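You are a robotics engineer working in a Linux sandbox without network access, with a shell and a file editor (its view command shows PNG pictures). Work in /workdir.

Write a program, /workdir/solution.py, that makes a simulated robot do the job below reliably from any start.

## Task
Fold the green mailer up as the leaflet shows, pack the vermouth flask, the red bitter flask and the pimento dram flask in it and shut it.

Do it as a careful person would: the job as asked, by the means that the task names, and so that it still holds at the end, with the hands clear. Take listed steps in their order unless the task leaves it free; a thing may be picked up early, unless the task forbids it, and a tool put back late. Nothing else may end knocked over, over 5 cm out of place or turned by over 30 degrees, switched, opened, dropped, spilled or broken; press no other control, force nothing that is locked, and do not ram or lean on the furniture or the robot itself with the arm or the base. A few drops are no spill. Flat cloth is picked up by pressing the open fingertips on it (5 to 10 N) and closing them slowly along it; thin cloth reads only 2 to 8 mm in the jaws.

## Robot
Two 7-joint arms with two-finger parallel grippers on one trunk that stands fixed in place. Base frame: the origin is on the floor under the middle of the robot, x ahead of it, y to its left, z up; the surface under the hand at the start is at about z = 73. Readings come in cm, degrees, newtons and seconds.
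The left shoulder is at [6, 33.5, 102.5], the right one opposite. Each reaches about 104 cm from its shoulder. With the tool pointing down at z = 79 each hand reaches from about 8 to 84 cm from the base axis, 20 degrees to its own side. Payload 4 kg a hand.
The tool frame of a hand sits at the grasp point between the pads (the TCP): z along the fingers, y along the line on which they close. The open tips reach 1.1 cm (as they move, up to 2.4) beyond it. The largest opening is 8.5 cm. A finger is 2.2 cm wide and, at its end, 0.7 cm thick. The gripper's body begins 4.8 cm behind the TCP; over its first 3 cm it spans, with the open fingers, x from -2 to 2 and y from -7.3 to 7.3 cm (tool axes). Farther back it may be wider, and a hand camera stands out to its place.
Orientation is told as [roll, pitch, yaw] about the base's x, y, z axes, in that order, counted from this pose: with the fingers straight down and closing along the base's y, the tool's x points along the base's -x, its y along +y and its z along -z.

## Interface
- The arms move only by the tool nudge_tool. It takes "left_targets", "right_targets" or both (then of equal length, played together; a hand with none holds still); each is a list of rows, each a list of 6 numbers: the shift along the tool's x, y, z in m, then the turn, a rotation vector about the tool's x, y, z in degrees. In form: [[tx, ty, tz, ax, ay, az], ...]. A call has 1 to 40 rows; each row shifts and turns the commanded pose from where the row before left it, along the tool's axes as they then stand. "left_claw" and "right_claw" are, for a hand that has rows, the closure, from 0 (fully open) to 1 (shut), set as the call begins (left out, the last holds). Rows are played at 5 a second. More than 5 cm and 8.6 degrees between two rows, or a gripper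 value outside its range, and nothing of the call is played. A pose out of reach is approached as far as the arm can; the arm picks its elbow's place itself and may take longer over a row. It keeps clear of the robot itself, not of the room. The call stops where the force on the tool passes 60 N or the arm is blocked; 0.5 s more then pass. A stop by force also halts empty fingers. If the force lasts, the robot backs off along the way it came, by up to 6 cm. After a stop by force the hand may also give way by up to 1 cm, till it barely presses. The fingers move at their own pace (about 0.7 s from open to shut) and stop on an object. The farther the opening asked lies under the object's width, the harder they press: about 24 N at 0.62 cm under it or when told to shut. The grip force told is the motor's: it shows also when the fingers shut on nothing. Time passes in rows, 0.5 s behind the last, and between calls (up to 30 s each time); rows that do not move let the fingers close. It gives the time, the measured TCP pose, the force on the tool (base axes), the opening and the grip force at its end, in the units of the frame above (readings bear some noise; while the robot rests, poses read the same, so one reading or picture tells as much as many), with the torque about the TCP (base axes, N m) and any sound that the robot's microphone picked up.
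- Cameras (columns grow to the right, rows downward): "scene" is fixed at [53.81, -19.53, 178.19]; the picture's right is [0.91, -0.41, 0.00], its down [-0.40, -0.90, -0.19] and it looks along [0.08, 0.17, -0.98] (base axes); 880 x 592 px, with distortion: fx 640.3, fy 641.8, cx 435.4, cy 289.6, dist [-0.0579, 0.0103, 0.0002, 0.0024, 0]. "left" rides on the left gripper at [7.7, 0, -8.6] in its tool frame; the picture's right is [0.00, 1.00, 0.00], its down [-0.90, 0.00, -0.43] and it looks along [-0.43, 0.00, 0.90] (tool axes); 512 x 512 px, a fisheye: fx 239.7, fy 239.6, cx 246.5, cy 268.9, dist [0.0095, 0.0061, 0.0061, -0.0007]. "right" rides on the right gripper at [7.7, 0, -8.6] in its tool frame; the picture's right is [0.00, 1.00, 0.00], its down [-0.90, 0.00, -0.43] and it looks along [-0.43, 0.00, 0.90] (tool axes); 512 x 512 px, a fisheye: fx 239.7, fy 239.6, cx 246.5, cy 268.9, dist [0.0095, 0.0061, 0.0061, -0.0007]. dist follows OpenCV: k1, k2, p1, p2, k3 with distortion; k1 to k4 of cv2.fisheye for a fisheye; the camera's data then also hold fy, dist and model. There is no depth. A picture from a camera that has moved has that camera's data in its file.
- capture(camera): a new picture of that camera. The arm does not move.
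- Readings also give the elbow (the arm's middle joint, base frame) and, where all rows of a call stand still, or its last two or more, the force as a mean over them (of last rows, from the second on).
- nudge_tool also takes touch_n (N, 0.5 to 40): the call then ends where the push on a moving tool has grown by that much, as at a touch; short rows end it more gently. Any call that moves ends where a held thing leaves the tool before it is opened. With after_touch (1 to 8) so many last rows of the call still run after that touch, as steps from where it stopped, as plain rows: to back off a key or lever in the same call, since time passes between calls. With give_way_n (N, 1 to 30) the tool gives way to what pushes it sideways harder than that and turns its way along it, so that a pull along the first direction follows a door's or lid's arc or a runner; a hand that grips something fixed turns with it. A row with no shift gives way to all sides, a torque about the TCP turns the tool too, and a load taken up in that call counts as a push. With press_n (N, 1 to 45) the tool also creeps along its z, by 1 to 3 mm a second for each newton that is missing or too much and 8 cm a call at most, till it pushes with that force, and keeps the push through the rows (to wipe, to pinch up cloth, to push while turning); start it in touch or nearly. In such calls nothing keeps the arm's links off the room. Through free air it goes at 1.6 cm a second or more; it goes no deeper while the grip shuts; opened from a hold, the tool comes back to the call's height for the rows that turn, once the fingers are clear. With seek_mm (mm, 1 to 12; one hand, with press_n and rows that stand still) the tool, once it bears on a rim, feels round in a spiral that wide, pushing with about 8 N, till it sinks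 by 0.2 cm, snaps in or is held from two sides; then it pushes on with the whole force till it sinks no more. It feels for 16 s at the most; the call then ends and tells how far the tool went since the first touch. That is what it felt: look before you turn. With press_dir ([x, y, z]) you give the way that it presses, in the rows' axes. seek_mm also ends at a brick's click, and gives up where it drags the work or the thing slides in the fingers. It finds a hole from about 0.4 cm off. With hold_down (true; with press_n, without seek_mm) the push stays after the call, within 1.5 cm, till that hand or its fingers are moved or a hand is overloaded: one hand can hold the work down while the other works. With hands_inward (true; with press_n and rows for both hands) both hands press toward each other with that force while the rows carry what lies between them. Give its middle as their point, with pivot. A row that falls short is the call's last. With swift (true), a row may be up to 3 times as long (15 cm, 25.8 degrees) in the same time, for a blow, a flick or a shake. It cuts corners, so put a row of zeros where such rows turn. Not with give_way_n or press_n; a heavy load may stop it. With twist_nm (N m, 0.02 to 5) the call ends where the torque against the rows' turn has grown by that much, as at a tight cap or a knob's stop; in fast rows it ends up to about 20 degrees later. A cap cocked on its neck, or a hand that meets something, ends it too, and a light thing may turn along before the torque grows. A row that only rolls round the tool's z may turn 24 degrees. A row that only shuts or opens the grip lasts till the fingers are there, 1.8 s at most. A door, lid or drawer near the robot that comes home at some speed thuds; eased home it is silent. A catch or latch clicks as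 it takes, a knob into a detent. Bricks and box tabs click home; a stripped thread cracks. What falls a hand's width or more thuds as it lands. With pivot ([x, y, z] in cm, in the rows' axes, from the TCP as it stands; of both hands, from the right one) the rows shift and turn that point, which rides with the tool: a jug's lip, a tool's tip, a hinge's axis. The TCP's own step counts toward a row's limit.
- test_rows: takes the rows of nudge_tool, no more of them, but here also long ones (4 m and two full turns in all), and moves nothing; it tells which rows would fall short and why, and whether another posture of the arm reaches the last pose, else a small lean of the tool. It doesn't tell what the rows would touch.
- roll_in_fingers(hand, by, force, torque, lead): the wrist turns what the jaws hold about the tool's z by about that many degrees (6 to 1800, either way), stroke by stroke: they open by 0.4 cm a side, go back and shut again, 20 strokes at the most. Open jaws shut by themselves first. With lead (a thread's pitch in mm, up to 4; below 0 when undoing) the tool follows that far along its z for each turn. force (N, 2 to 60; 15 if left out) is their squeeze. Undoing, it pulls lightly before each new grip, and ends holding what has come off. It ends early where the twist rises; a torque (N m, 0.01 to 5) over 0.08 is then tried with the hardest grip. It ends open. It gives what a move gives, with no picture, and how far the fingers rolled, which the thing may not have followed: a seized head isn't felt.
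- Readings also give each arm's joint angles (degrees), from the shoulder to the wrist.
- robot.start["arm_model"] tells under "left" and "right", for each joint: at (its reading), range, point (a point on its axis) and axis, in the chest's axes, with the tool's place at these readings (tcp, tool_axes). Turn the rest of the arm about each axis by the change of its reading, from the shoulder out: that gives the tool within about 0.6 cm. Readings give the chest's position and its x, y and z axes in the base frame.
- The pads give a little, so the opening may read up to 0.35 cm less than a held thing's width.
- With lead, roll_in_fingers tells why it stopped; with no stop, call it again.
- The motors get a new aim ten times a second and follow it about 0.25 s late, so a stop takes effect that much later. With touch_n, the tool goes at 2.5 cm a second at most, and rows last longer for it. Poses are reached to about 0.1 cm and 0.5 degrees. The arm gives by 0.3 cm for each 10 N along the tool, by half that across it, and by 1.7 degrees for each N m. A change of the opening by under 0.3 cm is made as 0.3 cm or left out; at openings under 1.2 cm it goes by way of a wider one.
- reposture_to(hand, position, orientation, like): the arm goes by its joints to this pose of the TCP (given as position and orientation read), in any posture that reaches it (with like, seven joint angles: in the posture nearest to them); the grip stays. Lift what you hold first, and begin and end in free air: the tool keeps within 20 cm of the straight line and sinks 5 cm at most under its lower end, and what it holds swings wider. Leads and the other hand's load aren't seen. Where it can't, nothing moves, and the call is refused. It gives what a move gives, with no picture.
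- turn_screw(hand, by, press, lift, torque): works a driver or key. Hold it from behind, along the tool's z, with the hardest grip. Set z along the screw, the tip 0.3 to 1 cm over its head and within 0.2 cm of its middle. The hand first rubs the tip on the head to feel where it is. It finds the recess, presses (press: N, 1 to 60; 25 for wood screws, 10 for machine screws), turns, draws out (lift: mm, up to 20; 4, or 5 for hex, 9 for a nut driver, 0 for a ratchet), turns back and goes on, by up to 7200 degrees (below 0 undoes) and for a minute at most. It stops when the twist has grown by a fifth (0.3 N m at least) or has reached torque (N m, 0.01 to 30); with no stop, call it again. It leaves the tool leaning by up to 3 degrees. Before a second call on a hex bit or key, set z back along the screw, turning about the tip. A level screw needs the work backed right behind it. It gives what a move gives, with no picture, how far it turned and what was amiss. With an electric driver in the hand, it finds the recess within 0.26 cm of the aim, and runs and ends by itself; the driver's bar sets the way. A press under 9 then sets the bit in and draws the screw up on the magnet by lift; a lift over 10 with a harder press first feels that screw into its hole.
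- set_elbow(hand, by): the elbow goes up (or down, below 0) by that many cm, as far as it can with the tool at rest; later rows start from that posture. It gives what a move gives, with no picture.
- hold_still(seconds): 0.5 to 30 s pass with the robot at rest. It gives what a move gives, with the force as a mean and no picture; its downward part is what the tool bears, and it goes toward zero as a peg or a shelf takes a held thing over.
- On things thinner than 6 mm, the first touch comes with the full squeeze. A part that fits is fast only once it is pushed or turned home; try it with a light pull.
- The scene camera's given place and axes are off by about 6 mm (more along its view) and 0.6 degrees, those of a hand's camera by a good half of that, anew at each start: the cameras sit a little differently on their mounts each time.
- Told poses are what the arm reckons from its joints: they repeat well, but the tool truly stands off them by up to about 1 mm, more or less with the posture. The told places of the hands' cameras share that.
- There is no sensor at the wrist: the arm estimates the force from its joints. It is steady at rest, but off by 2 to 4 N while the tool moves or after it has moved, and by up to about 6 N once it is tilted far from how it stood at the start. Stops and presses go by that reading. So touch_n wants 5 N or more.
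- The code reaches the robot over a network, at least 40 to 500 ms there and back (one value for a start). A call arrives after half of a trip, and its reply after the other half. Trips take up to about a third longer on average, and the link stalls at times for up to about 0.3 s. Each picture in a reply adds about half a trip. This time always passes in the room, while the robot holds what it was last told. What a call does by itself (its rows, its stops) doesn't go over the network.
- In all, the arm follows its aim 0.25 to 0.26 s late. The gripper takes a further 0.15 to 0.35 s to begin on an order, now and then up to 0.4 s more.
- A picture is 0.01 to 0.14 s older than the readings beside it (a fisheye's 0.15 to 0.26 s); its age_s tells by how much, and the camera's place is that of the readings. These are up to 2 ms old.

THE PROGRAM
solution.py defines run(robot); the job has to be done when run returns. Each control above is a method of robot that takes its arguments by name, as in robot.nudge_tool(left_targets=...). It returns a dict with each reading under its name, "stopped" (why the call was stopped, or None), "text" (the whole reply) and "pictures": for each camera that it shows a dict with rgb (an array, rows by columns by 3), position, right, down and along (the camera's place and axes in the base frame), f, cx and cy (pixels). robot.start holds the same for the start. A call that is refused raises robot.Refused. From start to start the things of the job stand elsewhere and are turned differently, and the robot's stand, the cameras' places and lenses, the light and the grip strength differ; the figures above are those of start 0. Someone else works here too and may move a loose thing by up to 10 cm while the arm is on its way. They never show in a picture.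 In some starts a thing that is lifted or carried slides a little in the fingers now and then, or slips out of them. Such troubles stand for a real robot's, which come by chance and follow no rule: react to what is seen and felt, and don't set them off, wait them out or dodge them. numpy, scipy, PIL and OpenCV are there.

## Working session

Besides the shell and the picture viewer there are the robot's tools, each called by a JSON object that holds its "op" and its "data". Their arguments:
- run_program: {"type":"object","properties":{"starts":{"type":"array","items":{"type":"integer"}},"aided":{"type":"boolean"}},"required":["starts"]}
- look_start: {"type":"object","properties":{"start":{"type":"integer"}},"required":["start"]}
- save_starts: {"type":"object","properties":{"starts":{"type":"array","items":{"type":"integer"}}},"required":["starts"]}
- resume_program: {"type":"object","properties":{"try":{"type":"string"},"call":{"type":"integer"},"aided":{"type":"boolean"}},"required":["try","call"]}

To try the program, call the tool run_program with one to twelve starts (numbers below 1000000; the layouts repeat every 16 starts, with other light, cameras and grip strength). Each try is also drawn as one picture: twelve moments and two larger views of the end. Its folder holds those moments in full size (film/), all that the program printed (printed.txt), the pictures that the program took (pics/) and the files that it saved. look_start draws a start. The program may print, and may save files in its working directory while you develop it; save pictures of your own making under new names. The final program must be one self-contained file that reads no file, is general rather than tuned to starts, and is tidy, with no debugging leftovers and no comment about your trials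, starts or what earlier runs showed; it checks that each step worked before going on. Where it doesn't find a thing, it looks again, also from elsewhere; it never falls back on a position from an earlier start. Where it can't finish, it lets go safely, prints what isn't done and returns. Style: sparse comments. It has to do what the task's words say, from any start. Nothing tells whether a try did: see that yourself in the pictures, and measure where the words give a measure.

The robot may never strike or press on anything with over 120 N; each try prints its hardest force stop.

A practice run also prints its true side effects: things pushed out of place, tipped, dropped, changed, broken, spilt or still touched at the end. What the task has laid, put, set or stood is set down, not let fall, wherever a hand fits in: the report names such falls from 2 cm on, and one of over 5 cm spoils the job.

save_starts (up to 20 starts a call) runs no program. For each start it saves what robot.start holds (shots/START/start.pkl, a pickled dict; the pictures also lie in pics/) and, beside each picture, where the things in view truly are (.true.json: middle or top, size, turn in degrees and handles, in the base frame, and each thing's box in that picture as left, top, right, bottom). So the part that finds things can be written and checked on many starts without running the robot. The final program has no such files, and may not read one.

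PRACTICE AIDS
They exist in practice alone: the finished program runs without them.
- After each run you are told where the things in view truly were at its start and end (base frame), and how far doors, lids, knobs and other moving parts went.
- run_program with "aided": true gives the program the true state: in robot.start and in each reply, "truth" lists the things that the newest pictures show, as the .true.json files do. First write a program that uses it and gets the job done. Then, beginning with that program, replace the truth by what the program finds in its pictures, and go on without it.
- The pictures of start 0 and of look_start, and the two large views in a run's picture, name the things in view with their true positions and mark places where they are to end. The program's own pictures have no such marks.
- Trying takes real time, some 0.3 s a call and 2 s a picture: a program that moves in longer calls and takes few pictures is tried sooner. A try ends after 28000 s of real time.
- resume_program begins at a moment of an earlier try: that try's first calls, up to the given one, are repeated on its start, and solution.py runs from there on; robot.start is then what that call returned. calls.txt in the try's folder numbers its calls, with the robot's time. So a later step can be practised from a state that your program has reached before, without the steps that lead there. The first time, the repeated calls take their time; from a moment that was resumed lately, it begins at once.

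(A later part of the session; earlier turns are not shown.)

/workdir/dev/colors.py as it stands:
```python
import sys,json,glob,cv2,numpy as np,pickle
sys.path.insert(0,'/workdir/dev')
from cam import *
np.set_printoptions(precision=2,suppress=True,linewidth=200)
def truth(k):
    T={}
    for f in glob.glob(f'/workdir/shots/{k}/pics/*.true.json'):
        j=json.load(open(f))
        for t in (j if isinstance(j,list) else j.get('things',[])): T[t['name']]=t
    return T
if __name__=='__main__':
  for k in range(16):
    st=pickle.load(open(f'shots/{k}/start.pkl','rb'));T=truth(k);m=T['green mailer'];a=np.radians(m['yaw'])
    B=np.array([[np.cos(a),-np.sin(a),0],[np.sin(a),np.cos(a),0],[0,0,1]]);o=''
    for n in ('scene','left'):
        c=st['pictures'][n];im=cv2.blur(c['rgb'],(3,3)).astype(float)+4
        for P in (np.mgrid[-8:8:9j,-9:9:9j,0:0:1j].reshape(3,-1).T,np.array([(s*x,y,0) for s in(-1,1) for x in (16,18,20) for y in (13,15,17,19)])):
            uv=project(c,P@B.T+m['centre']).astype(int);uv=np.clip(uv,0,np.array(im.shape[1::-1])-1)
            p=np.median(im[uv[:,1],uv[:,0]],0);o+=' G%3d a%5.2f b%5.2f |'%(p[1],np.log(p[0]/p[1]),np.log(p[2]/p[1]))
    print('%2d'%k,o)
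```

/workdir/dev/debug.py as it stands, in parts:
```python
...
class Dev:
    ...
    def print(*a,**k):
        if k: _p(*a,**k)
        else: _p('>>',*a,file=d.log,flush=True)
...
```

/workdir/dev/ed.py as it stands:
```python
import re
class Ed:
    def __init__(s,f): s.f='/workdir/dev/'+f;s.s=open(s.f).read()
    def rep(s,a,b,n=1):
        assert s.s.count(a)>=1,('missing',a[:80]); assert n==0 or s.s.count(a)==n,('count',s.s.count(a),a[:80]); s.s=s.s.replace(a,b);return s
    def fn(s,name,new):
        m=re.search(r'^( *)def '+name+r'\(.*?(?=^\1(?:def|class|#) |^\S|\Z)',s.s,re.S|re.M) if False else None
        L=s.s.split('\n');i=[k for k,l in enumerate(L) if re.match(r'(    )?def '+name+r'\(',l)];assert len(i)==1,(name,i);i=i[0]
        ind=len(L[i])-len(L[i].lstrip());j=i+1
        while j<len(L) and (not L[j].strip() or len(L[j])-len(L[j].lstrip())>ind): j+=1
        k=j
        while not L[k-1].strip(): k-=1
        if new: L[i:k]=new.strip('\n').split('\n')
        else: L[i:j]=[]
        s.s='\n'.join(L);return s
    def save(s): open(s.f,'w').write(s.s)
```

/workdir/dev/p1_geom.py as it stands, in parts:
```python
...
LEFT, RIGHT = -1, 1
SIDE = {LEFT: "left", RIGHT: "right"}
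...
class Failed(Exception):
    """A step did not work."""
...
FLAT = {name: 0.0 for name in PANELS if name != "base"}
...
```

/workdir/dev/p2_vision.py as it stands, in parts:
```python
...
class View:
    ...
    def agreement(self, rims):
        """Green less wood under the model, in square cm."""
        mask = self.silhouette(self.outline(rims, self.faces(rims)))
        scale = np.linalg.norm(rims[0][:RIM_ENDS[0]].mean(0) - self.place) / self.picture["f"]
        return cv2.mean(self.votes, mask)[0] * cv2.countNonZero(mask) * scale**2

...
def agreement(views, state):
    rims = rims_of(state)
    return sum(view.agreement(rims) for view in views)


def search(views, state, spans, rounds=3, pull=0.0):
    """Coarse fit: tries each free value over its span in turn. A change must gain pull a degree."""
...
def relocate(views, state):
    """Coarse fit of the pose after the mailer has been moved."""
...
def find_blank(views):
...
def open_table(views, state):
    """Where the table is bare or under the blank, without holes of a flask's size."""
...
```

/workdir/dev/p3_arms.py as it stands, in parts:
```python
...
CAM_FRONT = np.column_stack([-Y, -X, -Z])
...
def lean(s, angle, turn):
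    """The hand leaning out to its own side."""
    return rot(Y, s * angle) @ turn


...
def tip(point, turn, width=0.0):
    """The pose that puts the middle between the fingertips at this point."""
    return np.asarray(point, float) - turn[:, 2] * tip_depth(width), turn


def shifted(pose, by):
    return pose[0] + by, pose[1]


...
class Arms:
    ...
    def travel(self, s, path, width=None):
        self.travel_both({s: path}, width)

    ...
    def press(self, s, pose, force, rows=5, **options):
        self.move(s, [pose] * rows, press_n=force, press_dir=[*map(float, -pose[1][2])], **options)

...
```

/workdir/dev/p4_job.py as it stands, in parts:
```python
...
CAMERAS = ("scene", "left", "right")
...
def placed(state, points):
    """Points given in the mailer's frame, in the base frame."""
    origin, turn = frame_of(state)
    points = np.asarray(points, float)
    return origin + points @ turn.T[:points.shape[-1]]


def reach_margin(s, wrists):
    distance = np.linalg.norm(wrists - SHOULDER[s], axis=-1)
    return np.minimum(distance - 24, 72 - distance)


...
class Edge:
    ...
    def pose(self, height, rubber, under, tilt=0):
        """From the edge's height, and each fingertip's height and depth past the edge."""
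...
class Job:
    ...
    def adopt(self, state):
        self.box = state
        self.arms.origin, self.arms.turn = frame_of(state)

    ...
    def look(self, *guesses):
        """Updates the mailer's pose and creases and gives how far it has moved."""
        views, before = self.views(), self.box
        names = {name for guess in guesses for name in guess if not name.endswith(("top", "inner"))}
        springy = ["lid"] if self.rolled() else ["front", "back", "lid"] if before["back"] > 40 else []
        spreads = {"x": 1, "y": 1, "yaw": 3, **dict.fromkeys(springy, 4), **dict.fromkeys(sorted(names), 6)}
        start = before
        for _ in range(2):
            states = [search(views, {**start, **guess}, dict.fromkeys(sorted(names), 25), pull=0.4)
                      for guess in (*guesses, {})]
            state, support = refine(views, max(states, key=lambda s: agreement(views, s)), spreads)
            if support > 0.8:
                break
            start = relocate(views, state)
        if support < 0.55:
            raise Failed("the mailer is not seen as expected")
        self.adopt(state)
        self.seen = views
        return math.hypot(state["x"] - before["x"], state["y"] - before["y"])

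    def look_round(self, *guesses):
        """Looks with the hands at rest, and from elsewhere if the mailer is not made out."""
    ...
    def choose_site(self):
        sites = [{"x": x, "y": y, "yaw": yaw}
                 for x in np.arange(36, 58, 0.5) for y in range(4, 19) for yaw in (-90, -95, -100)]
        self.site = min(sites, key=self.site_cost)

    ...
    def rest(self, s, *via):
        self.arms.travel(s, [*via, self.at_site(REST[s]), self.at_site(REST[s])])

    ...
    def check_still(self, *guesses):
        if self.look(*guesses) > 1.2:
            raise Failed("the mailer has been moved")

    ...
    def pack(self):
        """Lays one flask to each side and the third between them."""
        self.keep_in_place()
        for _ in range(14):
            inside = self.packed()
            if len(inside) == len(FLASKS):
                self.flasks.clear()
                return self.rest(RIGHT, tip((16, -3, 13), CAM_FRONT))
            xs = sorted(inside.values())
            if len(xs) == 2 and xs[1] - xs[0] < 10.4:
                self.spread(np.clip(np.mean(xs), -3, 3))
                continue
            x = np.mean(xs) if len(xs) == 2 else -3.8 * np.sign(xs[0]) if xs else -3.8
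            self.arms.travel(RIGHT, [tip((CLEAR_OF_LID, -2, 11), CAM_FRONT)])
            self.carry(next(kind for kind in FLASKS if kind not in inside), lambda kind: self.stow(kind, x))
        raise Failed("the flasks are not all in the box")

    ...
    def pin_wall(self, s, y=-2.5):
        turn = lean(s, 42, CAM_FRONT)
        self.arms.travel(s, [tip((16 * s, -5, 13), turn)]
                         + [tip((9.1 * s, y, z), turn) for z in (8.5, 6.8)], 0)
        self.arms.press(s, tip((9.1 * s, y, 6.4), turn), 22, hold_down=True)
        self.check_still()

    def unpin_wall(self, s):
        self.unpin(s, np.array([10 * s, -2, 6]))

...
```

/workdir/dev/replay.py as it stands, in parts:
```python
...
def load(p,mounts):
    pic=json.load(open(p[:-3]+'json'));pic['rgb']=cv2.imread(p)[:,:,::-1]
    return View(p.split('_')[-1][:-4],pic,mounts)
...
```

View /workdir/pics/a.jpg

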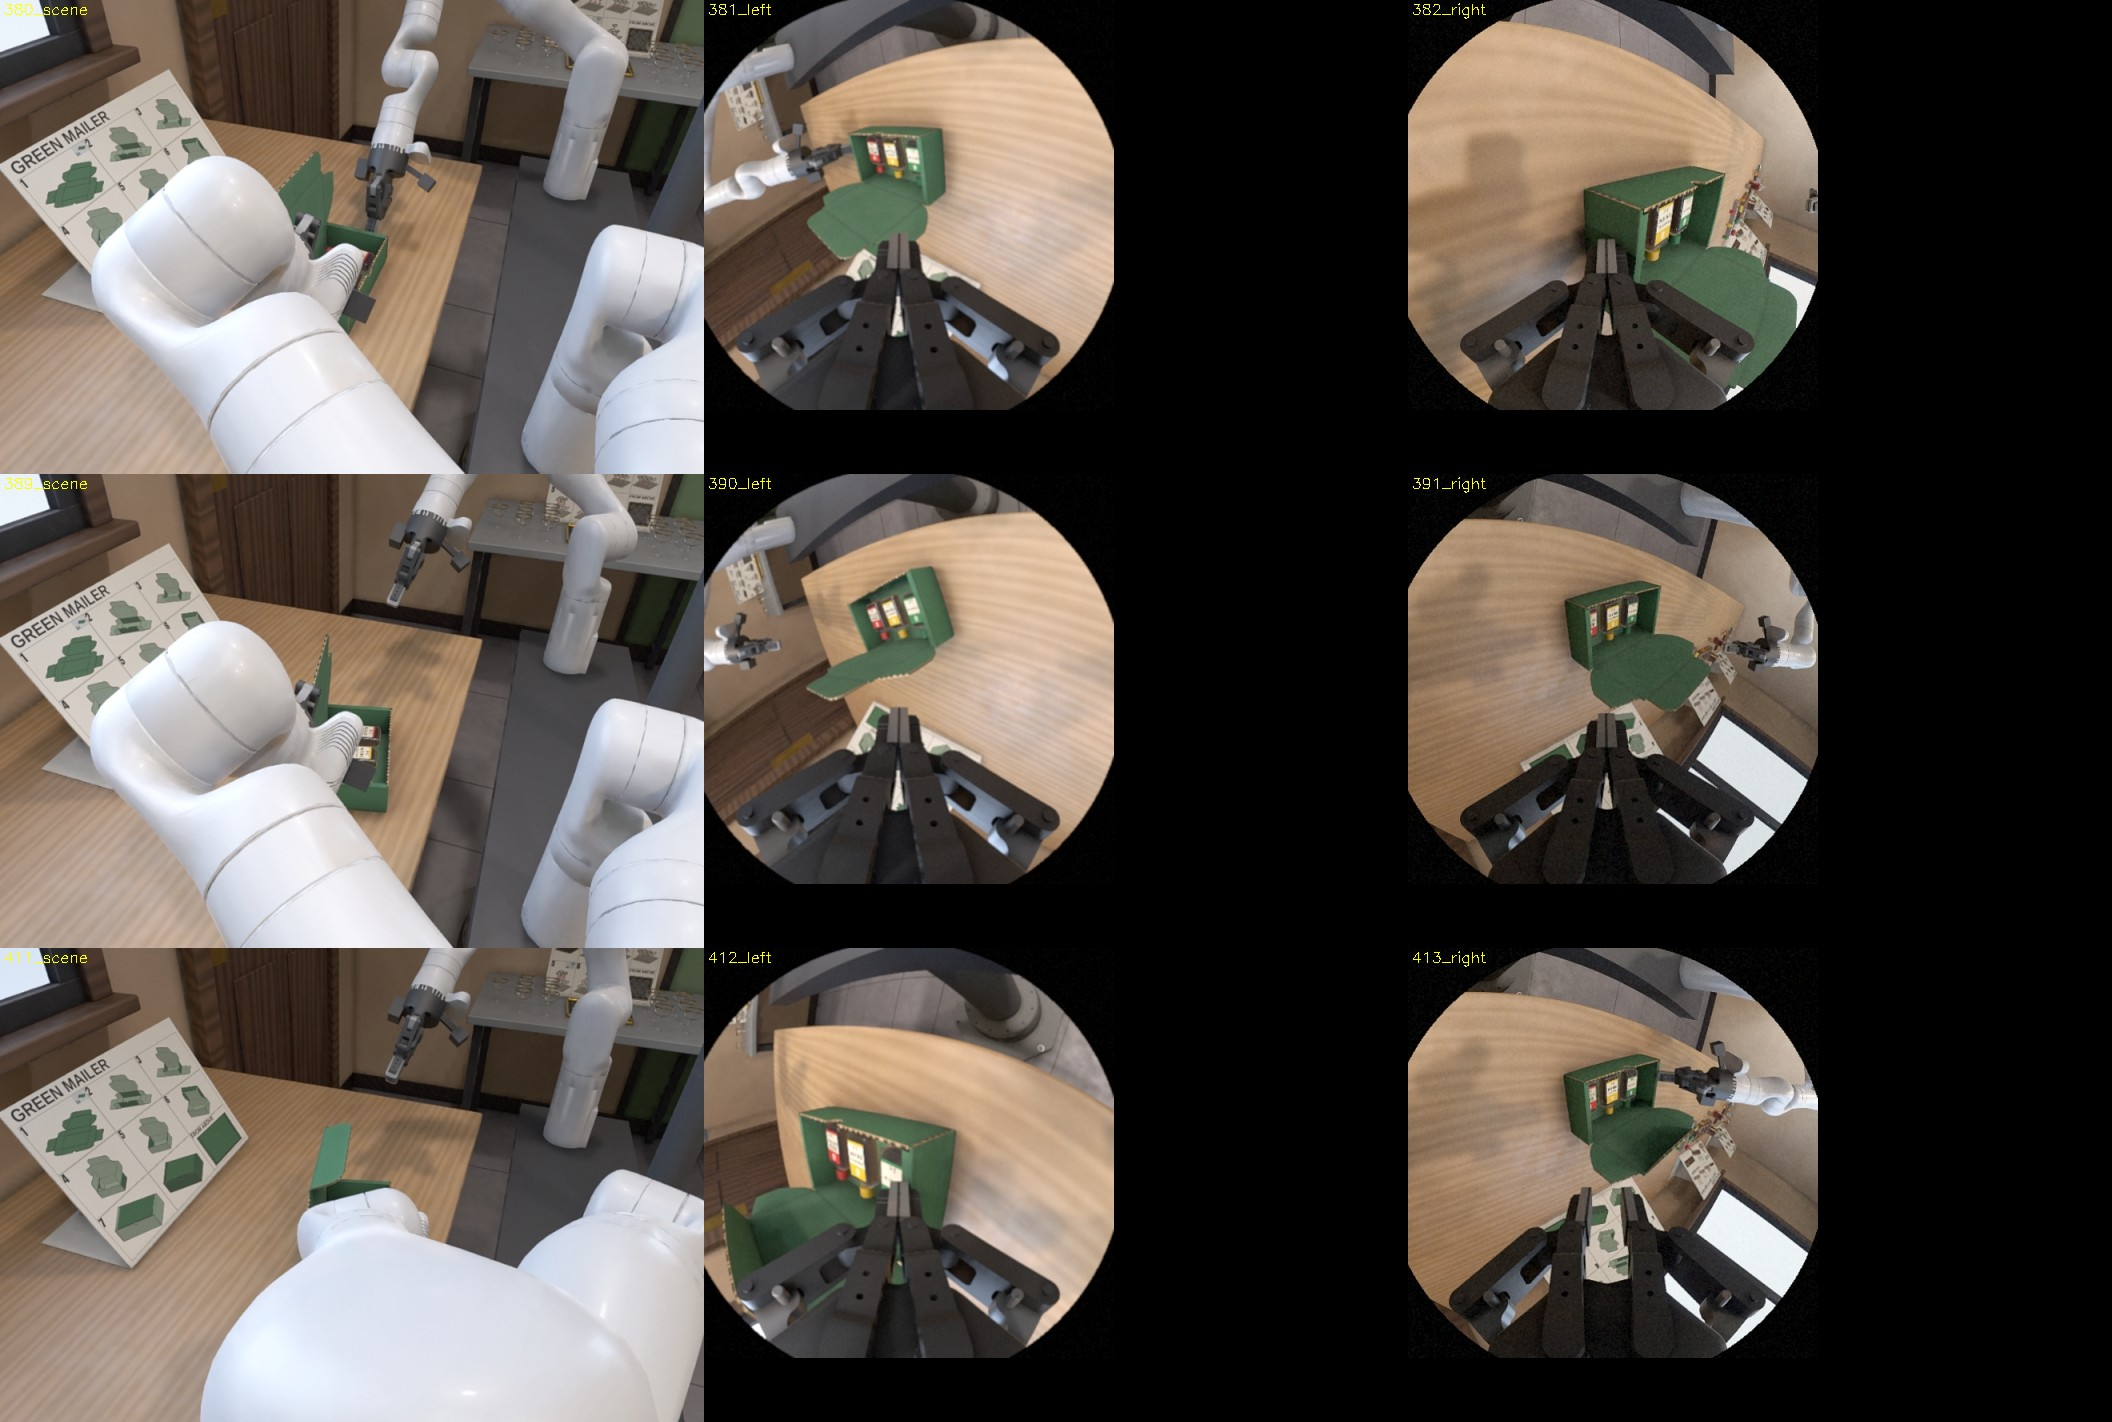

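```bash
cd /workdir; cat dev/build.py; cat dev/debug.py; cat dev/replay.py
```

```text
#!/usr/bin/env python3
# build.py [final] | [first last] [run_dir call] [custom.py]
import sys,pickle,glob
a=sys.argv[1:];D='/workdir/dev/'
src=''.join(open(D+f).read() for f in ('p1_geom.py','p2_vision.py','p3_arms.py','p4_job.py'))
if a[:1]!=['final']:
    first,last=(int(a[0]),int(a[1])) if a else (0,99);state=None;n0=0;custom='CUSTOM=None\n'
    if len(a)>3:
        n0=int(a[3]);f=open(glob.glob('/workdir/runs/'+a[2]+'*')[0]+'/looks.pkl','rb');L=[]
        try:
            while True: L.append(pickle.load(f))
        except EOFError: pass
        st=[l for l in L if l['n']<=n0][-1];st.pop('truth');state=pickle.dumps(st)
    if len(a)>4: custom=open(D+a[4]).read()
    src+=open(D+'debug.py').read()+f'FIRST,LAST,N0={first},{last},{n0}\nSTATE={state!r}\n'+custom
open('/workdir/solution.py','w').write(src);compile(src,'solution.py','exec');print(len(src.split('\n')),'lines')


# ================= DEV ONLY
import pickle, sys, traceback
SHORT={'front':'F','back':'B','lid':'L','tuck':'T'}
TRUE={'front':'front wall','back':'back wall','lid':'lid','tuck':'tuck flap'}
for _s in ('left','right'):
    for _a,_b,_c in (('front ear','front ear','fe'),('back ear','back ear','be'),('outer','outer wall','o'),('top','wall top','t'),('inner','inner wall','i'),('wing','lid wing','w')):
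        SHORT[f'{_s} {_a}']=_s[0]+_c;TRUE[f'{_s} {_a}']=f'{_s} {_b}'
class Dev:
    def __init__(s,robot):
        s.time=0;s.r=robot;s.start=robot.start;s.Refused=robot.Refused;s.n=N0;s.log=open('log.txt','w');s.T={};s.seen={};s.shown={};s.job=None;s.upd(robot.start);s.pics=[];s.looks=open('looks.pkl','wb')
    def upd(s,r):
        t={x['name']:x for x in r.get('truth',[])};s.T.update(t);s.seen.update(t)
    def P(s,*a): print(*a,file=s.log,flush=True)
    def angles(s,T): return {k:T['green mailer '+v]['now'] for k,v in TRUE.items() if 'green mailer '+v in T}
    def changes(s):
        o=[]
        for k,v in s.angles(s.T).items():
            if abs(v-s.shown.get(k,0))>=(0.9 if (v>80 or v<60) and k in('front','back','tuck','lid') else 2.5): s.shown[k]=v;o.append('%s=%.0f'%(SHORT[k],v))
        for k,t in s.T.items():
            if k=='green mailer' or 'flask' in k:
                v=np.array([*t['centre'],t['yaw'],t.get('tilt',0)],float)
                if k not in s.shown or np.max(np.abs(v-s.shown[k])/((.35,.35,.5,2,4) if 'flask' in k else (.15,.15,.5,1.5,4)))>1:
                    s.shown[k]=v;o.append('%s(%.1f,%.1f,%.1f y%.0f t%.0f)'%(k[0].upper() if 'flask' in k else 'box',*v))
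        return ' '.join(o)
    def __getattr__(s,name):
        def call(**k):
            r=getattr(s.r,name)(**k);s.n+=1;s.upd(r)
            f=sys._getframe(1)
            while f and (f.f_locals.get('self').__class__.__name__=='Arms' or f.f_code.co_name in('view','views','haul','<listcomp>','<lambda>','rest')): f=f.f_back
            o='%d %s:%d'%(s.n,f.f_code.co_name,f.f_lineno)
            if name=='capture':
                s.pics.append((k['camera'],s.n));c=s.changes()
                if c: s.P(o,'cap',c)
                return r
            a=s.job.arms
            for h in ('left','right'):
                if h+'_targets' in k:
                    o+=' %s %.1f,%.1f,%.1f f%.0f,%.0f,%.0f w%.1f'%(h[0],*(a.turn.T@(r[h+'_position']-a.origin)),*(a.turn.T@r[h+'_ft_force']),r[h+'_gripper_width'])
                    if r[h+'_grasp_force']>12 and r[h+'_gripper_width']>0.2: o+=' g%.0f'%r[h+'_grasp_force']
            ex=[l for l in r['text'].split('\n') if not l.startswith(('left_','right_','time','chest','left joints','right joints','stopped'))]
            st=r['stopped'] or ''
            st='TOUCH' if 'as much as was asked' in st else 'LEFT' if 'held thing left' in st else 'STOP '+st if st else ''
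            if any('reach' in l for l in ex) or name=='reposture_to': ex=[[round(x) for x in r[h+'_joint angles']] for h in('left','right')]+ex
            s.P(o,'|',s.changes(),st,*ex);s.time=r['time']
            return r
        return call
    def report(s,tag,*extra):
        j=s.job;m=s.seen.get('green mailer');o='## %s n=%d t=%.0f sup %.2f'%(tag,s.n,s.time,_SUP[0])
        if m and j.box: o+=' err %.2f,%.2f,%.1f'%(j.box['x']-m['centre'][0],j.box['y']-m['centre'][1],wrap(j.box['yaw']-m['yaw']))
        A=s.angles(s.seen)
        if j.box: o+=' '+' '.join('%s %.0f/%s'%(SHORT[k],j.box[k],'%.0f'%A[k] if k in A else '?') for k in SHORT if (abs(j.box[k]-A[k])>4 if k in A else False) or any(k in g for g in extra))
        s.P(o)
        pickle.dump(dict(tag=tag,n=s.n,pics=s.pics,truth=s.seen,guesses=extra,box=j.box,site=j.site,mounts=dict(j.mounts),flasks=dict(j.flasks),table=j.table,aim=dict(j.arms.aim)),s.looks);s.looks.flush()
        s.pics=[];s.seen={}
_SUP=[0];_refine=refine;_lid=lid_angle;_packed=Job.packed
def refine(*a,**k):
    r=_refine(*a,**k);_SUP[0]=r[1];return r
def lid_angle(*a):
    r=_lid(*a);print('lid_angle',r);return r
def _pk(self):
    r=_packed(self);print({k:round(float(v),1) for k,v in r.items()});return r
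Job.packed=_pk
def _wrap(name):
    f=getattr(Job,name)
    def g(self,*a):
        self.robot.seen={} if name!='survey' else self.robot.seen
        try: return f(self,*a)
        finally: self.robot.report(name,*a)
    setattr(Job,name,g)
for _n in ('look','survey','calibrate'): _wrap(_n)
def run(robot):
    global print
    d=Dev(robot);job=d.job=Job(d);_p=print
    def print(*a,**k):
        if k: _p(*a,**k)
        else: _p('>>',*a,file=d.log,flush=True)
    if STATE:
        st=pickle.loads(STATE);job.mounts.update(st['mounts']);job.site=st['site'];job.flasks=st['flasks'];job.table=st['table'];job.adopt(st['box']);job.seen=[];job.snapped=set(job.rolled())
    try:
        if CUSTOM: CUSTOM(job)
        for i,step in list(enumerate(job.steps().values()))[FIRST:LAST]:
            d.P('==== step',i,'from call',d.n,*[[round(x) for x in job.arms.reading(h,'joint angles')] for h in(-1,1)]);step()
            if i==0: d.P('site',job.site)
        d.P('==== END at',d.n)
    except Exception as e:
        d.P('==== FAILED',repr(e),traceback.format_exc()[-700:] if not isinstance(e,Failed) else '')
        try: job.withdraw()
        except Exception as e: d.P(repr(e))
# replay.py RUNGLOB [n]: re-runs Job.look on the recorded pictures with the current code
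from v import *
import re,os
exec(open('/workdir/dev/p3_arms.py').read()+open('/workdir/dev/p4_job.py').read())
src=open('/workdir/dev/debug.py').read();exec(src[src.index('SHORT='):src.index('class Dev')])
def records(d):
    f=open(d+'/looks.pkl','rb');L=[]
    try:
        while True: L.append(pickle.load(f))
    except EOFError: pass
    files=sorted(p for p in glob.glob(d+'/pics/*.png') if not os.path.basename(p).startswith('000'))
    files.sort(key=lambda p:int(os.path.basename(p).split('_')[0]));i=len(files)-sum(len(l['pics']) for l in L);T={}
    for l in L:
        l['files']=files[i:i+len(l['pics'])];i+=len(l['pics']);T={**T,**l['truth']};l['all']=T
    return L
def load(p,mounts):
    pic=json.load(open(p[:-3]+'json'));pic['rgb']=cv2.imread(p)[:,:,::-1]
    return View(p.split('_')[-1][:-4],pic,mounts)
def redo(prev,l,box=None):
    j=Job.__new__(Job);j.arms=type('A',(),{})();j.mounts=dict(l['mounts']);j.box=dict(box or prev['box']);j.snapped=set()
    for k in l['box']:
        if k.endswith(('top','inner')) or (l['box']['right outer']>80 and k.endswith('ear')): j.box[k]=l['box'][k]
    V=[load(p,j.mounts) for p in l['files'][-3:]];j.views=lambda:V
    try: j.look(*l['guesses'])
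    except Failed: pass
    return j,V
if __name__=='__main__':
    for d in sorted(glob.glob('/workdir/runs/'+sys.argv[1]+'*')):
        L=records(d);out=[]
        for prev,l in zip(L,L[1:]):
            if l['tag']!='look' or not l['guesses']: continue
            j,V=redo(prev,l);names={n for g in l['guesses'] for n in g if not n.endswith(('top','inner'))}
            o=['%s %.0f>%.0f/%.0f'%(SHORT[n],l['box'][n],j.box[n],l['all']['green mailer '+TRUE[n]]['now']) for n in sorted(names) if 'green mailer '+TRUE[n] in l['truth'] and max(abs(x[n]-l['all']['green mailer '+TRUE[n]]['now']) for x in(l['box'],j.box))>5]
            if o: out.append('n%d '%l['n']+' '.join(o))
        print(d[-8:],'; '.join(out),flush=True)
```

```bash
cd /workdir; cat dev/p1_geom.py; cat dev/p3_arms.py; ls runs/055_start111/pics | grep png | head -30 | tr '\n' ' '
```

```text
"""Folds the mailer blank into a box, packs the three flasks in it and shuts it.

Lengths are in cm and angles in degrees. The mailer's frame has its origin on the table under
the middle of the base panel, Y toward the lid and X to the right as seen from the front wall.
"""
import math

import cv2
import numpy as np
from scipy.optimize import least_squares
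from scipy.spatial.transform import Rotation

X, Y, Z = np.eye(3)
LEFT, RIGHT = -1, 1
SIDE = {LEFT: "left", RIGHT: "right"}
TABLE = 73.0
CARD = 0.3


class Failed(Exception):
    """A step did not work."""


def unit(v):
    return np.asarray(v, float) / np.linalg.norm(v)


def rot(axis, angle):
    return cv2.Rodrigues(unit(axis) * math.radians(angle))[0]


def rotvec(turn):
    return Rotation.from_matrix(turn).as_rotvec(degrees=True)


def wrap(angle):
    return (angle + 180) % 360 - 180


def cos_sin(angle):
    return math.cos(math.radians(angle)), math.sin(math.radians(angle))


# ---------------------------------------------------------------- the mailer

def mirrored(half):
    return half + [(-x, y) for x, y in reversed(half)]


def cutting_pattern():
    """Each panel's parent, a point on its crease, the way it extends and its corners."""
    panels = {
        "base": (None, None, None, mirrored([(9.8, -5.9), (9.8, 5.9)])),
        "front": ("base", (0, -5.9), -Y, mirrored(
            [(0, -10.2), (0.8, -10.55), (1.15, -11.35), (9.5, -11.35), (9.5, -5.9)])),
        "back": ("base", (0, 5.9), Y, mirrored([(9.5, 5.9), (9.5, 11.4)])),
        "lid": ("back", (0, 11.4), Y, mirrored([(8.7, 11.4), (8.7, 22.85)])),
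        "tuck": ("lid", (0, 22.85), Y, mirrored(
            [(8.15, 22.85), (8.15, 25.8), (7.85, 26.7), (7.2, 27.35), (6.2, 27.65)])),
    }
    ear = [(9.5, 6.25), (14.95, 6.25), (14.95, 9.55), (12.6, 10.95), (9.5, 11.15)]
    for s, side in SIDE.items():
        for name, parent, corners in (
            ("front ear", "front", [(x, -y) for x, y in ear]),
            ("back ear", "back", ear),
            ("outer", "base", [(9.8, -6), (15.35, -6), (15.35, 6), (9.8, 6)]),
            ("top", side + " outer", [(15.35, -5.6), (16, -5.6), (16, 5.6), (15.35, 5.6)]),
            ("inner", side + " top", [(16, -5.55), (21.35, -5.25), (21.35, 5.25), (16, 5.55)]),
            ("wing", "lid", [(8.7, 11.65), (9.8, 12.05), (10.8, 12.85), (11.7, 13.85),
                             (13.2, 16.4), (13.25, 20.55), (8.7, 22.15)]),
        ):
            corners = [(s * x, y) for x, y in corners]
            panels[f"{side} {name}"] = (parent, corners[0], s * X, corners)
    return panels


def rim_points(corners, step=0.7):
    """Points all round a panel, anticlockwise."""
    ring = np.array(corners, float)
    if cv2.contourArea(ring.astype(np.float32), oriented=True) < 0:
        ring = ring[::-1]
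    points = np.vstack([np.linspace(a, b, math.ceil(np.linalg.norm(b - a) / step), endpoint=False)
                        for a, b in zip(ring, np.roll(ring, -1, axis=0))])
    return np.column_stack([points, np.full(len(points), CARD / 2)])


PANELS = cutting_pattern()
RIMS = {name: rim_points(panel[3]) for name, panel in PANELS.items()}
RIM_ENDS = np.cumsum([len(rim) for rim in RIMS.values()])
FLAT = {name: 0.0 for name in PANELS if name != "base"}


def frame_of(state):
    return np.array([state["x"], state["y"], TABLE]), rot(Z, state["yaw"])


def rims_of(state):
    """Rim points and their panels' normals in the base frame, for a pose and crease angles."""
    poses = {"base": frame_of(state)}
    for name in FLAT:
        parent, crease, way, _ = PANELS[name]
        shift, turn = poses[parent]
        crease = np.array([*crease, CARD / 2])
        fold = rot((way[1], -way[0], 0), state[name])
        poses[name] = shift + turn @ (crease - fold @ crease), turn @ fold
    points = np.vstack([RIMS[n] @ poses[n][1].T + poses[n][0] for n in PANELS])
    normals = np.repeat([poses[n][1][:, 2] for n in PANELS], np.diff(RIM_ENDS, prepend=0), axis=0)
    return points, normals


# ---------------------------------------------------------------- the arms

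JAWS = 8.5
SHOULDER = {s: np.array([6.0, -33.5 * s, 102.5]) for s in SIDE}

POSTURE = [-10, 25, -45, 85, 18, 78, 145]

# Upright hands in the mailer's frame, named by where the hand's camera sticks out.
CAM_FRONT = np.column_stack([-Y, -X, -Z])
CAM_BACK = rot(Z, 180) @ CAM_FRONT
CAM_IN = {s: rot(Z, -90 * s) @ CAM_FRONT for s in SIDE}


def lean(s, angle, turn):
    """The hand leaning out to its own side."""
    return rot(Y, s * angle) @ turn


def tip_depth(width):
    return math.sqrt(5.7**2 - (width / 2 - 0.6) ** 2) - 3.28


def tip(point, turn, width=0.0):
    """The pose that puts the middle between the fingertips at this point."""
    return np.asarray(point, float) - turn[:, 2] * tip_depth(width), turn


def shifted(pose, by):
    return pose[0] + by, pose[1]


def gap(a, b):
    return np.linalg.norm(a[0] - b[0]), np.linalg.norm(rotvec(a[1].T @ b[1]))


class Arms:
    """Moves the hands through poses given in the mailer's frame."""

    def __init__(self, robot):
        self.robot, self.reply = robot, robot.start
        self.origin, self.turn = np.zeros(3), np.eye(3)
        self.aim = {s: self.measured(s) for s in SIDE}
        self.clicks = 0

    def reading(self, s, name):
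        return self.reply[f"{SIDE[s]}_{name}"]

    def measured(self, s):
        turn = Rotation.from_euler("xyz", self.reading(s, "orientation"), degrees=True).as_matrix()
        return np.array(self.reading(s, "position"), float), turn @ np.diag([-1.0, 1.0, -1.0])

    def width(self, s):
        return self.reading(s, "gripper_width")

    def force(self, s):
        return self.turn.T @ self.reading(s, "ft_force")

    def local(self, pose):
        return self.turn.T @ (pose[0] - self.origin), self.turn.T @ pose[1]

    def pose(self, s):
        return self.local(self.aim[s])

    def note(self, reply):
        self.reply = reply
        self.clicks += sum(line.count("click") for line in reply["text"].splitlines()
                           if line.startswith("heard"))
        return reply["stopped"] or ""

    def wait(self, seconds):
        self.note(self.robot.hold_still(seconds=seconds))

    def fill_in(self, s, path, step):
        poses, last = [], self.aim[s]
        for point, turn in path:
            goal = self.origin + self.turn @ point, self.turn @ turn
            distance, angle = gap(last, goal)
            count = max(1, math.ceil(max(distance / step, angle / 8) - 1e-6))
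            spin = np.radians(rotvec(last[1].T @ goal[1]))
            poses += [(last[0] + t * (goal[0] - last[0]), last[1] @ cv2.Rodrigues(t * spin)[0])
                      for t in np.arange(1, count + 1) / count]
            last = goal
        return poses

    def play(self, paths, widths, step=4.0, resumes=4, **options):
        """Plays a path for each hand together and gives why it was stopped, if it was."""
        poses = {s: self.fill_in(s, path, step) for s, path in paths.items()}
        count = max(len(p) for p in poses.values())
        poses = {s: p + p[-1:] * (count - len(p)) for s, p in poses.items()}
        options.update({SIDE[s] + "_claw": 1 - w / JAWS for s, w in widths.items() if w is not None})
        done = 0
        while done < count:
            part = {s: p[done:done + 40] for s, p in poses.items()}
            for s in part:
                options[SIDE[s] + "_targets"] = [
                    [*map(float, a[1].T @ (b[0] - a[0]) / 100), *map(float, rotvec(a[1].T @ b[1]))]
                    for a, b in zip([self.aim[s]] + part[s], part[s])]
                self.aim[s] = part[s][-1]
            stopped = self.note(self.robot.nudge_tool(**options))
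            if stopped or "press_n" in options:
                self.aim.update({s: self.measured(s) for s in part})
            if not stopped:
                done += 40
            elif "held thing left" in stopped and "press_n" not in options and resumes:
                # Card that springs off a finger is told as a lost load: go on from here.
                resumes -= 1
                misses = [[np.dot(gap(self.aim[s], pose), (1, 0.3)) for pose in part[s]] for s in part]
                done += int(np.argmin(np.sum(misses, axis=0)))
                if any(max(np.divide(gap(self.aim[s], poses[s][done]), (4.9, 8.5))) > 1 for s in part):
                    return stopped
            else:
                return stopped
        return ""

    def move_both(self, paths, width=None, **options):
        stopped = self.play(paths, dict.fromkeys(paths, width), **options)
        if stopped and "held thing left" not in stopped:
            raise Failed(f"a hand was {stopped}")

    def move(self, s, path, width=None, **options):
        self.move_both({s: path}, width, **options)

    def settle(self, s):
        """In free air the hand stands where it is aimed; a press may have shifted that aim."""
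        distance, angle = gap(self.aim[s], self.measured(s))
        if distance > 0.15 or angle > 0.7:
            self.aim[s] = self.measured(s)
        if distance > 2.5:
            raise Failed(f"the {SIDE[s]} hand fell short")

    def travel_both(self, paths, width=None):
        self.move_both(paths, width)
        for s in paths:
            self.settle(s)

    def travel(self, s, path, width=None):
        self.travel_both({s: path}, width)

    def reposture(self, s):
        """Brings the arm, high over the table, into the posture that all paths reckon with."""
        place = np.array([42.0, -26.0 * s, 108.0])
        self.play({s: [self.local((place, self.aim[s][1]))]}, {})
        try:
            self.note(self.robot.reposture_to(hand=SIDE[s], position=place.tolist(),
                                              orientation=[0, 0, 0], like=POSTURE))
        except self.robot.Refused as refusal:
            print(refusal)
        self.aim[s] = self.measured(s)

    def spin_to(self, s, pose, middle=60):
        """A path between upright poses that leaves the last joint within half a turn of middle."""
        start = self.pose(s)
        change = (pose[1] @ start[1].T)[:2, 0]
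        change = math.degrees(math.atan2(change[1], change[0]))
        here, there = (self.origin + self.turn @ p[0] - SHOULDER[s] for p in (start, pose))
        swing = math.degrees(math.atan2(there[1], there[0]) - math.atan2(here[1], here[0]))
        joint = self.reading(s, "joint angles")[6] + s * (change - swing)
        change -= s * 360 * round((joint - middle) / 360)
        return [(start[0] + t * (pose[0] - start[0]), rot(Z, t * change) @ start[1])
                for t in (0.2, 0.4, 0.6, 0.8)] + [pose]

    def press(self, s, pose, force, rows=5, **options):
        self.move(s, [pose] * rows, press_n=force, press_dir=[*map(float, -pose[1][2])], **options)

    def let_up(self, s):
        """Ends a press."""
        self.move(s, [shifted(self.pose(s), Z)])
        self.aim[s] = self.measured(s)


000_left.png 000_right.png 000_scene.png 012_scene.png 013_left.png 014_right.png 018_right.png 034_scene.png 035_left.png 036_right.png 043_scene.png 044_left.png 045_right.png 047_scene.png 048_left.png 049_right.png 056_scene.png 057_left.png 058_right.png 059_scene.png 061_left.png 062_right.png 065_left.png 066_right.png 069_left.png 070_right.png 074_scene.png 075_left.png 076_right.png 093_scene.png 
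```

```bash
cd /workdir/dev; cat v.py; cat > d111.py <<'EOF'
from replay import *
d='/workdir/runs/055_start111/pics/'
M={c:np.zeros(6) for c in CAMERAS}
def V(*ns): return [load(glob.glob(d+'%03d_*.png'%n)[0],M) for n in ns]
v0=[load(d+'000_%s.png'%c,M) for c in CAMERAS]
st,sup=find_blank(v0);table=open_table(v0,st)
j=Job.__new__(Job);j.arms=type('A',(),{})();j.mounts=M;j.table=table;j.choose_site();print('site',j.site)
j.box={**FLAT,**j.site};j.views=lambda:V(56,57,58);j.look()
st,sup=refine(V(59,61,62,65,66,69,70),j.box,{"x":1,"y":1,"yaw":3},calibrate=True);print(sup,{k:round(st[k],2) for k in('x','y','yaw')},M)
for s in('left','right'): st.update({s+' outer':89.5,s+' top':90,s+' inner':90,s+' front ear':90,s+' back ear':90,'front':90,'back':89})
j.box=st
import replay
_r=refine
def refine(*a,**k):
    r=_r(*a,**k);print('  sup %.2f'%r[1],end='');return r
replay.refine=refine
def show(ns,*g):
    j.views=lambda:V(*ns)
    try: mv=j.look(*g)
    except Failed as e: mv=-1
    print(ns,'moved %.1f'%mv,{k:round(float(j.box[k]),1) for k in('x','y','yaw','lid','tuck','left wing','right wing')})
show((367,368,369));show((367,368,369));show((380,381,382))
pickle.dump(dict(tag='x',n=344,pics=[],truth={},guesses=(),box=j.box,site=j.site,mounts=dict(M),flasks={},table=table),open('/workdir/runs/055_start111/looks.pkl','wb'))
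show((389,390,391),{'left wing':95});show((394,395,396));show((406,407,408),{'tuck':68});show((411,412,413));show((420,421,422),{'right wing':95});show((425,426,427))
EOF
python3 d111.py; python3 - <<'EOF'
import json
for n in ('381_left','382_right'):
    j=json.load(open('/workdir/runs/055_start111/pics/%s.json'%n));print({k:j[k] for k in j if k in('position','along','down','right','age_s')})
EOF
```

```text
import sys,json,glob,pickle,time
sys.path.insert(0,'/workdir/dev')
exec(open('/workdir/dev/p1_geom.py').read()+open('/workdir/dev/p2_vision.py').read())
from colors import truth
np.set_printoptions(precision=2,suppress=True,linewidth=200)
def mounts0(): return {c:np.zeros(6) for c in ('scene','left','right')}
def start_views(k):
    st=pickle.load(open(f'/workdir/shots/{k}/start.pkl','rb'));m=mounts0()
    return [View(c,st['pictures'][c],m) for c in m]
def draw(view,state,classes=False):
    im=np.asarray(view.picture['rgb'])[:,:,::-1].copy()
    im=(255*(im/255.)**0.8).astype(np.uint8)
    if classes: im=(im*0.6+100*np.dstack([view.wood*0,view.green>0.5,view.wood])).astype(np.uint8)
    if state:
        r=rims_of(state);px=view.outline(r,view.faces(r))
        for ring in np.split(np.rint(px*8).astype(np.int32),RIM_ENDS[:-1]): cv2.polylines(im,[ring],True,(255,0,255),1,cv2.LINE_AA,3)
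        for t in view.edges(r,3)['target']: cv2.circle(im,tuple(np.rint(t).astype(int)),1,(0,255,255),-1)
    return im
def sheet(ims,cols,name='a',sc=1):
    H=max(i.shape[0] for i in ims);W=max(i.shape[1] for i in ims);rows=-(-len(ims)//cols)
    out=np.zeros((rows*H,cols*W,3),np.uint8)
    for k,im in enumerate(ims): out[k//cols*H:k//cols*H+im.shape[0],k%cols*W:k%cols*W+im.shape[1]]=im
    if sc!=1: out=cv2.resize(out,None,fx=sc,fy=sc,interpolation=cv2.INTER_AREA)
    cv2.imwrite(f'/workdir/pics/{name}.jpg',out,[1,90])
site {'x': np.float64(42.5), 'y': 13, 'yaw': -90}
0.992790194664744 {'x': np.float64(42.27), 'y': np.float64(12.93), 'yaw': np.float64(-90.97)} {'scene': array([ 0.09, -0.29,  0.03,  0.45,  0.24, -0.09]), 'left': array([ 0.09,  0.26,  0.21,  0.01,  0.24, -0.45]), 'right': array([ 0.07, -0.24, -0.73, -0.21, -0.19,  0.54])}
  sup 0.87(367, 368, 369) moved 1.3 {'x': 43.4, 'y': 12.3, 'yaw': -90.6, 'lid': -0.5, 'tuck': 0.0, 'left wing': 0.0, 'right wing': 0.0}
  sup 0.88(367, 368, 369) moved 0.0 {'x': 43.4, 'y': 12.3, 'yaw': -90.6, 'lid': -0.5, 'tuck': 0.0, 'left wing': 0.0, 'right wing': 0.0}
  sup 0.90(380, 381, 382) moved 0.8 {'x': 43.3, 'y': 13.1, 'yaw': -91.5, 'lid': -0.6, 'tuck': 0.0, 'left wing': 0.0, 'right wing': 0.0}
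  sup 0.32  sup 0.91(389, 390, 391) moved 3.3 {'x': 40.1, 'y': 13.8, 'yaw': -75.6, 'lid': 4.3, 'tuck': 0.0, 'left wing': 117.1, 'right wing': 0.0}
  sup 0.93(394, 395, 396) moved 0.0 {'x': 40.1, 'y': 13.7, 'yaw': -76.1, 'lid': 4.2, 'tuck': 0.0, 'left wing': 117.1, 'right wing': 0.0}
  sup 0.88(406, 407, 408) moved 0.2 {'x': 40.2, 'y': 13.8, 'yaw': -75.1, 'lid': 4.1, 'tuck': 66.6, 'left wing': 117.1, 'right wing': 0.0}
  sup 0.90(411, 412, 413) moved 0.1 {'x': 40.2, 'y': 13.8, 'yaw': -75.5, 'lid': 3.3, 'tuck': 66.6, 'left wing': 117.1, 'right wing': 0.0}
  sup 0.90(420, 421, 422) moved 0.1 {'x': 40.2, 'y': 13.9, 'yaw': -75.2, 'lid': -0.3, 'tuck': 66.6, 'left wing': 117.1, 'right wing': 87.2}
  sup 0.92(425, 426, 427) moved 0.1 {'x': 40.1, 'y': 13.9, 'yaw': -75.8, 'lid': -1.4, 'tuck': 66.6, 'left wing': 117.1, 'right wing': 87.2}
{'position': [30.93, 40.9, 99.11], 'right': [0.1848, 0.7051, -0.6845], 'down': [0.7954, 0.3018, 0.5256], 'along': [0.5772, -0.6417, -0.5051], 'age_s': 0.229}
{'position': [33.05, -4.29, 84.05], 'right': [0.006, 0.7428, 0.6696], 'down': [0.9004, -0.2952, 0.3194], 'along': [0.4348, 0.601, -0.6707], 'age_s': 0.201}
```

```bash
cd /workdir/dev; cp p4_job.py p4_job.v055; cat > e1.py <<'EOF'
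from ed import Ed
e=Ed('p4_job.py')
e.rep('''        for _ in range(2):
            states = [search(views, {**start, **guess}, dict.fromkeys(sorted(names), 25), pull=0.4)
                      for guess in (*guesses, {})]
            state, support = refine(views, max(states, key=lambda s: agreement(views, s)), spreads)
            if support > 0.8:
                break
            start = relocate(views, state)
        if support < 0.55:
            raise Failed("the mailer is not seen as expected")
        self.adopt(state)
        self.seen = views
        return math.hypot(state["x"] - before["x"], state["y"] - before["y"])
''','''        # Creases can be told only once the pose is known, so they are judged anew after a shift.
        for others in ([{}], [{}, {name: before[name] for name in FLAT}]):
            states = [search(views, {**start, **guess}, dict.fromkeys(sorted(names), 25), pull=0.4)
                      for guess in (*guesses, *others)]
            state, support = refine(views, max(states, key=lambda s: agreement(views, s)), spreads)
            if support > 0.8 and displacement(before, state) < 0.8:
                break
            start = state if support > 0.8 else relocate(views, state)
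        if support < 0.55:
            raise Failed("the mailer is not seen as expected")
        self.adopt(state)
        self.seen = views
        return math.hypot(state["x"] - before["x"], state["y"] - before["y"])
''')
e.rep('''def reach_margin(s, wrists):''','''def displacement(before, after):
    """How far the side walls have moved at most."""
    walls = [(9.8 * s, 0) for s in SIDE]
    return np.linalg.norm(placed(after, walls) - placed(before, walls), axis=1).max()


def reach_margin(s, wrists):''')
e.rep('''        turn = lean(s, 42, CAM_FRONT)
        self.arms.travel(s, [tip((16 * s, -5, 13), turn)]
                         + [tip((9.1 * s, y, z), turn) for z in (8.5, 6.8)], 0)
        self.arms.press(s, tip((9.1 * s, y, 6.4), turn), 22, hold_down=True)
        self.check_still()
''','''        turn = lean(s, 42, CAM_FRONT)
        on_top = tip((9.1 * s, y, 6.4), turn)
        self.arms.travel(s, [tip((16 * s, -5, 13), turn), shifted(on_top, 2.1 * Z), shifted(on_top, 0.4 * Z)], 0)
        self.arms.press(s, on_top, 22, hold_down=True)
        if self.arms.pose(s)[0][2] < on_top[0][2] - 1.5:
            raise Failed("the finger has missed the wall")
        self.check_still()
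''')
e.rep('''                self.flasks.clear()
                return self.rest(RIGHT, tip((16, -3, 13), CAM_FRONT))
''','''                self.flasks.clear()
                self.rest(RIGHT, tip((16, -3, 13), CAM_FRONT))
                return self.look_round()
''')
e.save()
EOF
python3 e1.py; cat >> d111.py <<'EOF'
print('box by the right camera alone')
b=pickle.load(open('/workdir/runs/055_start111/looks.pkl','rb'))['box']
for n in (360,369,376,382):
    s,sup=_r(V(n),b,{"x":1,"y":1,"yaw":3});print(n,'%.2f'%sup,{k:round(float(s[k]),2) for k in('x','y','yaw')})
EOF
python3 d111.py; grep -h "pin_wall" ../runs/051_*/log.txt | grep -v cap | awk '{print $3,$4,$5}' | awk -F'[ ,]' '$4<6.7' | awk -F'[ ,]' '{print $1,$2,$4,$5,$7}' | sort | uniq -c | sort -k4 -n | (head -6; echo; tail -4)
```

```text
site {'x': np.float64(42.5), 'y': 13, 'yaw': -90}
0.992790194664744 {'x': np.float64(42.27), 'y': np.float64(12.93), 'yaw': np.float64(-90.97)} {'scene': array([ 0.09, -0.29,  0.03,  0.45,  0.24, -0.09]), 'left': array([ 0.09,  0.26,  0.21,  0.01,  0.24, -0.45]), 'right': array([ 0.07, -0.24, -0.73, -0.21, -0.19,  0.54])}
  sup 0.87  sup 0.88(367, 368, 369) moved 1.3 {'x': 43.4, 'y': 12.3, 'yaw': -90.6, 'lid': -0.5, 'tuck': 0.0, 'left wing': 0.0, 'right wing': 0.0}
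  sup 0.88(367, 368, 369) moved 0.0 {'x': 43.4, 'y': 12.3, 'yaw': -90.6, 'lid': -0.5, 'tuck': 0.0, 'left wing': 0.0, 'right wing': 0.0}
  sup 0.90  sup 0.90(380, 381, 382) moved 0.8 {'x': 43.3, 'y': 13.1, 'yaw': -91.5, 'lid': -0.6, 'tuck': 0.0, 'left wing': 0.0, 'right wing': 0.0}
  sup 0.24  sup 0.97(389, 390, 391) moved 3.3 {'x': 40.1, 'y': 13.7, 'yaw': -75.7, 'lid': 4.3, 'tuck': 0.0, 'left wing': 2.5, 'right wing': 0.0}
  sup 0.96(394, 395, 396) moved 0.1 {'x': 40.1, 'y': 13.7, 'yaw': -76.1, 'lid': 4.2, 'tuck': 0.0, 'left wing': 2.5, 'right wing': 0.0}
  sup 0.97(406, 407, 408) moved 0.2 {'x': 40.2, 'y': 13.8, 'yaw': -75.2, 'lid': 4.0, 'tuck': 67.3, 'left wing': 2.5, 'right wing': 0.0}
  sup 0.92(411, 412, 413) moved 0.1 {'x': 40.2, 'y': 13.8, 'yaw': -75.7, 'lid': 3.3, 'tuck': 67.3, 'left wing': 2.5, 'right wing': 0.0}
  sup 0.97(420, 421, 422) moved 0.0 {'x': 40.2, 'y': 13.8, 'yaw': -75.2, 'lid': -0.4, 'tuck': 67.3, 'left wing': 2.5, 'right wing': 88.7}
  sup 0.94(425, 426, 427) moved 0.1 {'x': 40.1, 'y': 13.9, 'yaw': -76.1, 'lid': -1.9, 'tuck': 67.3, 'left wing': 2.5, 'right wing': 88.7}
box by the right camera alone
360 0.81 {'x': 43.19, 'y': 12.89, 'yaw': -90.13}
369 0.77 {'x': 43.47, 'y': 12.81, 'yaw': -90.79}
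376 0.87 {'x': 43.19, 'y': 12.56, 'yaw': -90.7}
382 0.83 {'x': 43.32, 'y': 13.1, 'yaw': -91.6}
```

```bash
cd /workdir; grep -h "pin_wall" runs/051_*/log.txt | grep -v cap | head -4; grep -h "pin_wall" runs/05[01]_*/log.txt | grep -v cap | awk '{split($4,p,","); split($5,f,","); if (f[3]>10) print p[3]}' | sort -n | uniq -c; python3 dev/build.py 8 99 055_start111 344; awk 'length>110' dev/p4_job.py
```

```text
376 pin_wall:1365 r 10.6,-2.4,8.5 f-0,0,1 w0.0 |  
377 pin_wall:1367 r 10.6,-2.5,7.6 f6,-4,21 w0.0 |  
390 pin_wall:1365 l -10.7,-2.6,8.7 f0,0,0 w0.0 |  
391 pin_wall:1367 l -10.6,-2.5,7.5 f4,-4,20 w0.0 |  
      4 7.5
     21 7.6
     22 7.7
      3 7.8
1620 lines
        self.arms.travel(s, [tip((16 * s, -5, 13), turn), shifted(on_top, 2.1 * Z), shifted(on_top, 0.4 * Z)], 0)
```

```bash
cd /workdir/dev; cat > e2.py <<'EOF'
from ed import Ed
e=Ed('p4_job.py')
e.rep('''[tip((16 * s, -5, 13), turn), shifted(on_top, 2.1 * Z), shifted(on_top, 0.4 * Z)], 0)''','''[tip((16 * s, -5, 13), turn)] + [shifted(on_top, z * Z) for z in (2.1, 0.4)], 0)''')
e.save()
EOF
python3 e2.py; awk 'length>110' p4_job.py; cat > c111.py <<'EOF'
def CUSTOM(job):
    job.adopt({**job.box,'x':43.4,'y':12.2,'yaw':-90.6})
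    job.rest(RIGHT, tip((16, -3, 13), CAM_FRONT))
EOF
python3 build.py 8 99 055_start111 344 c111.py
```

```text
1622 lines
```

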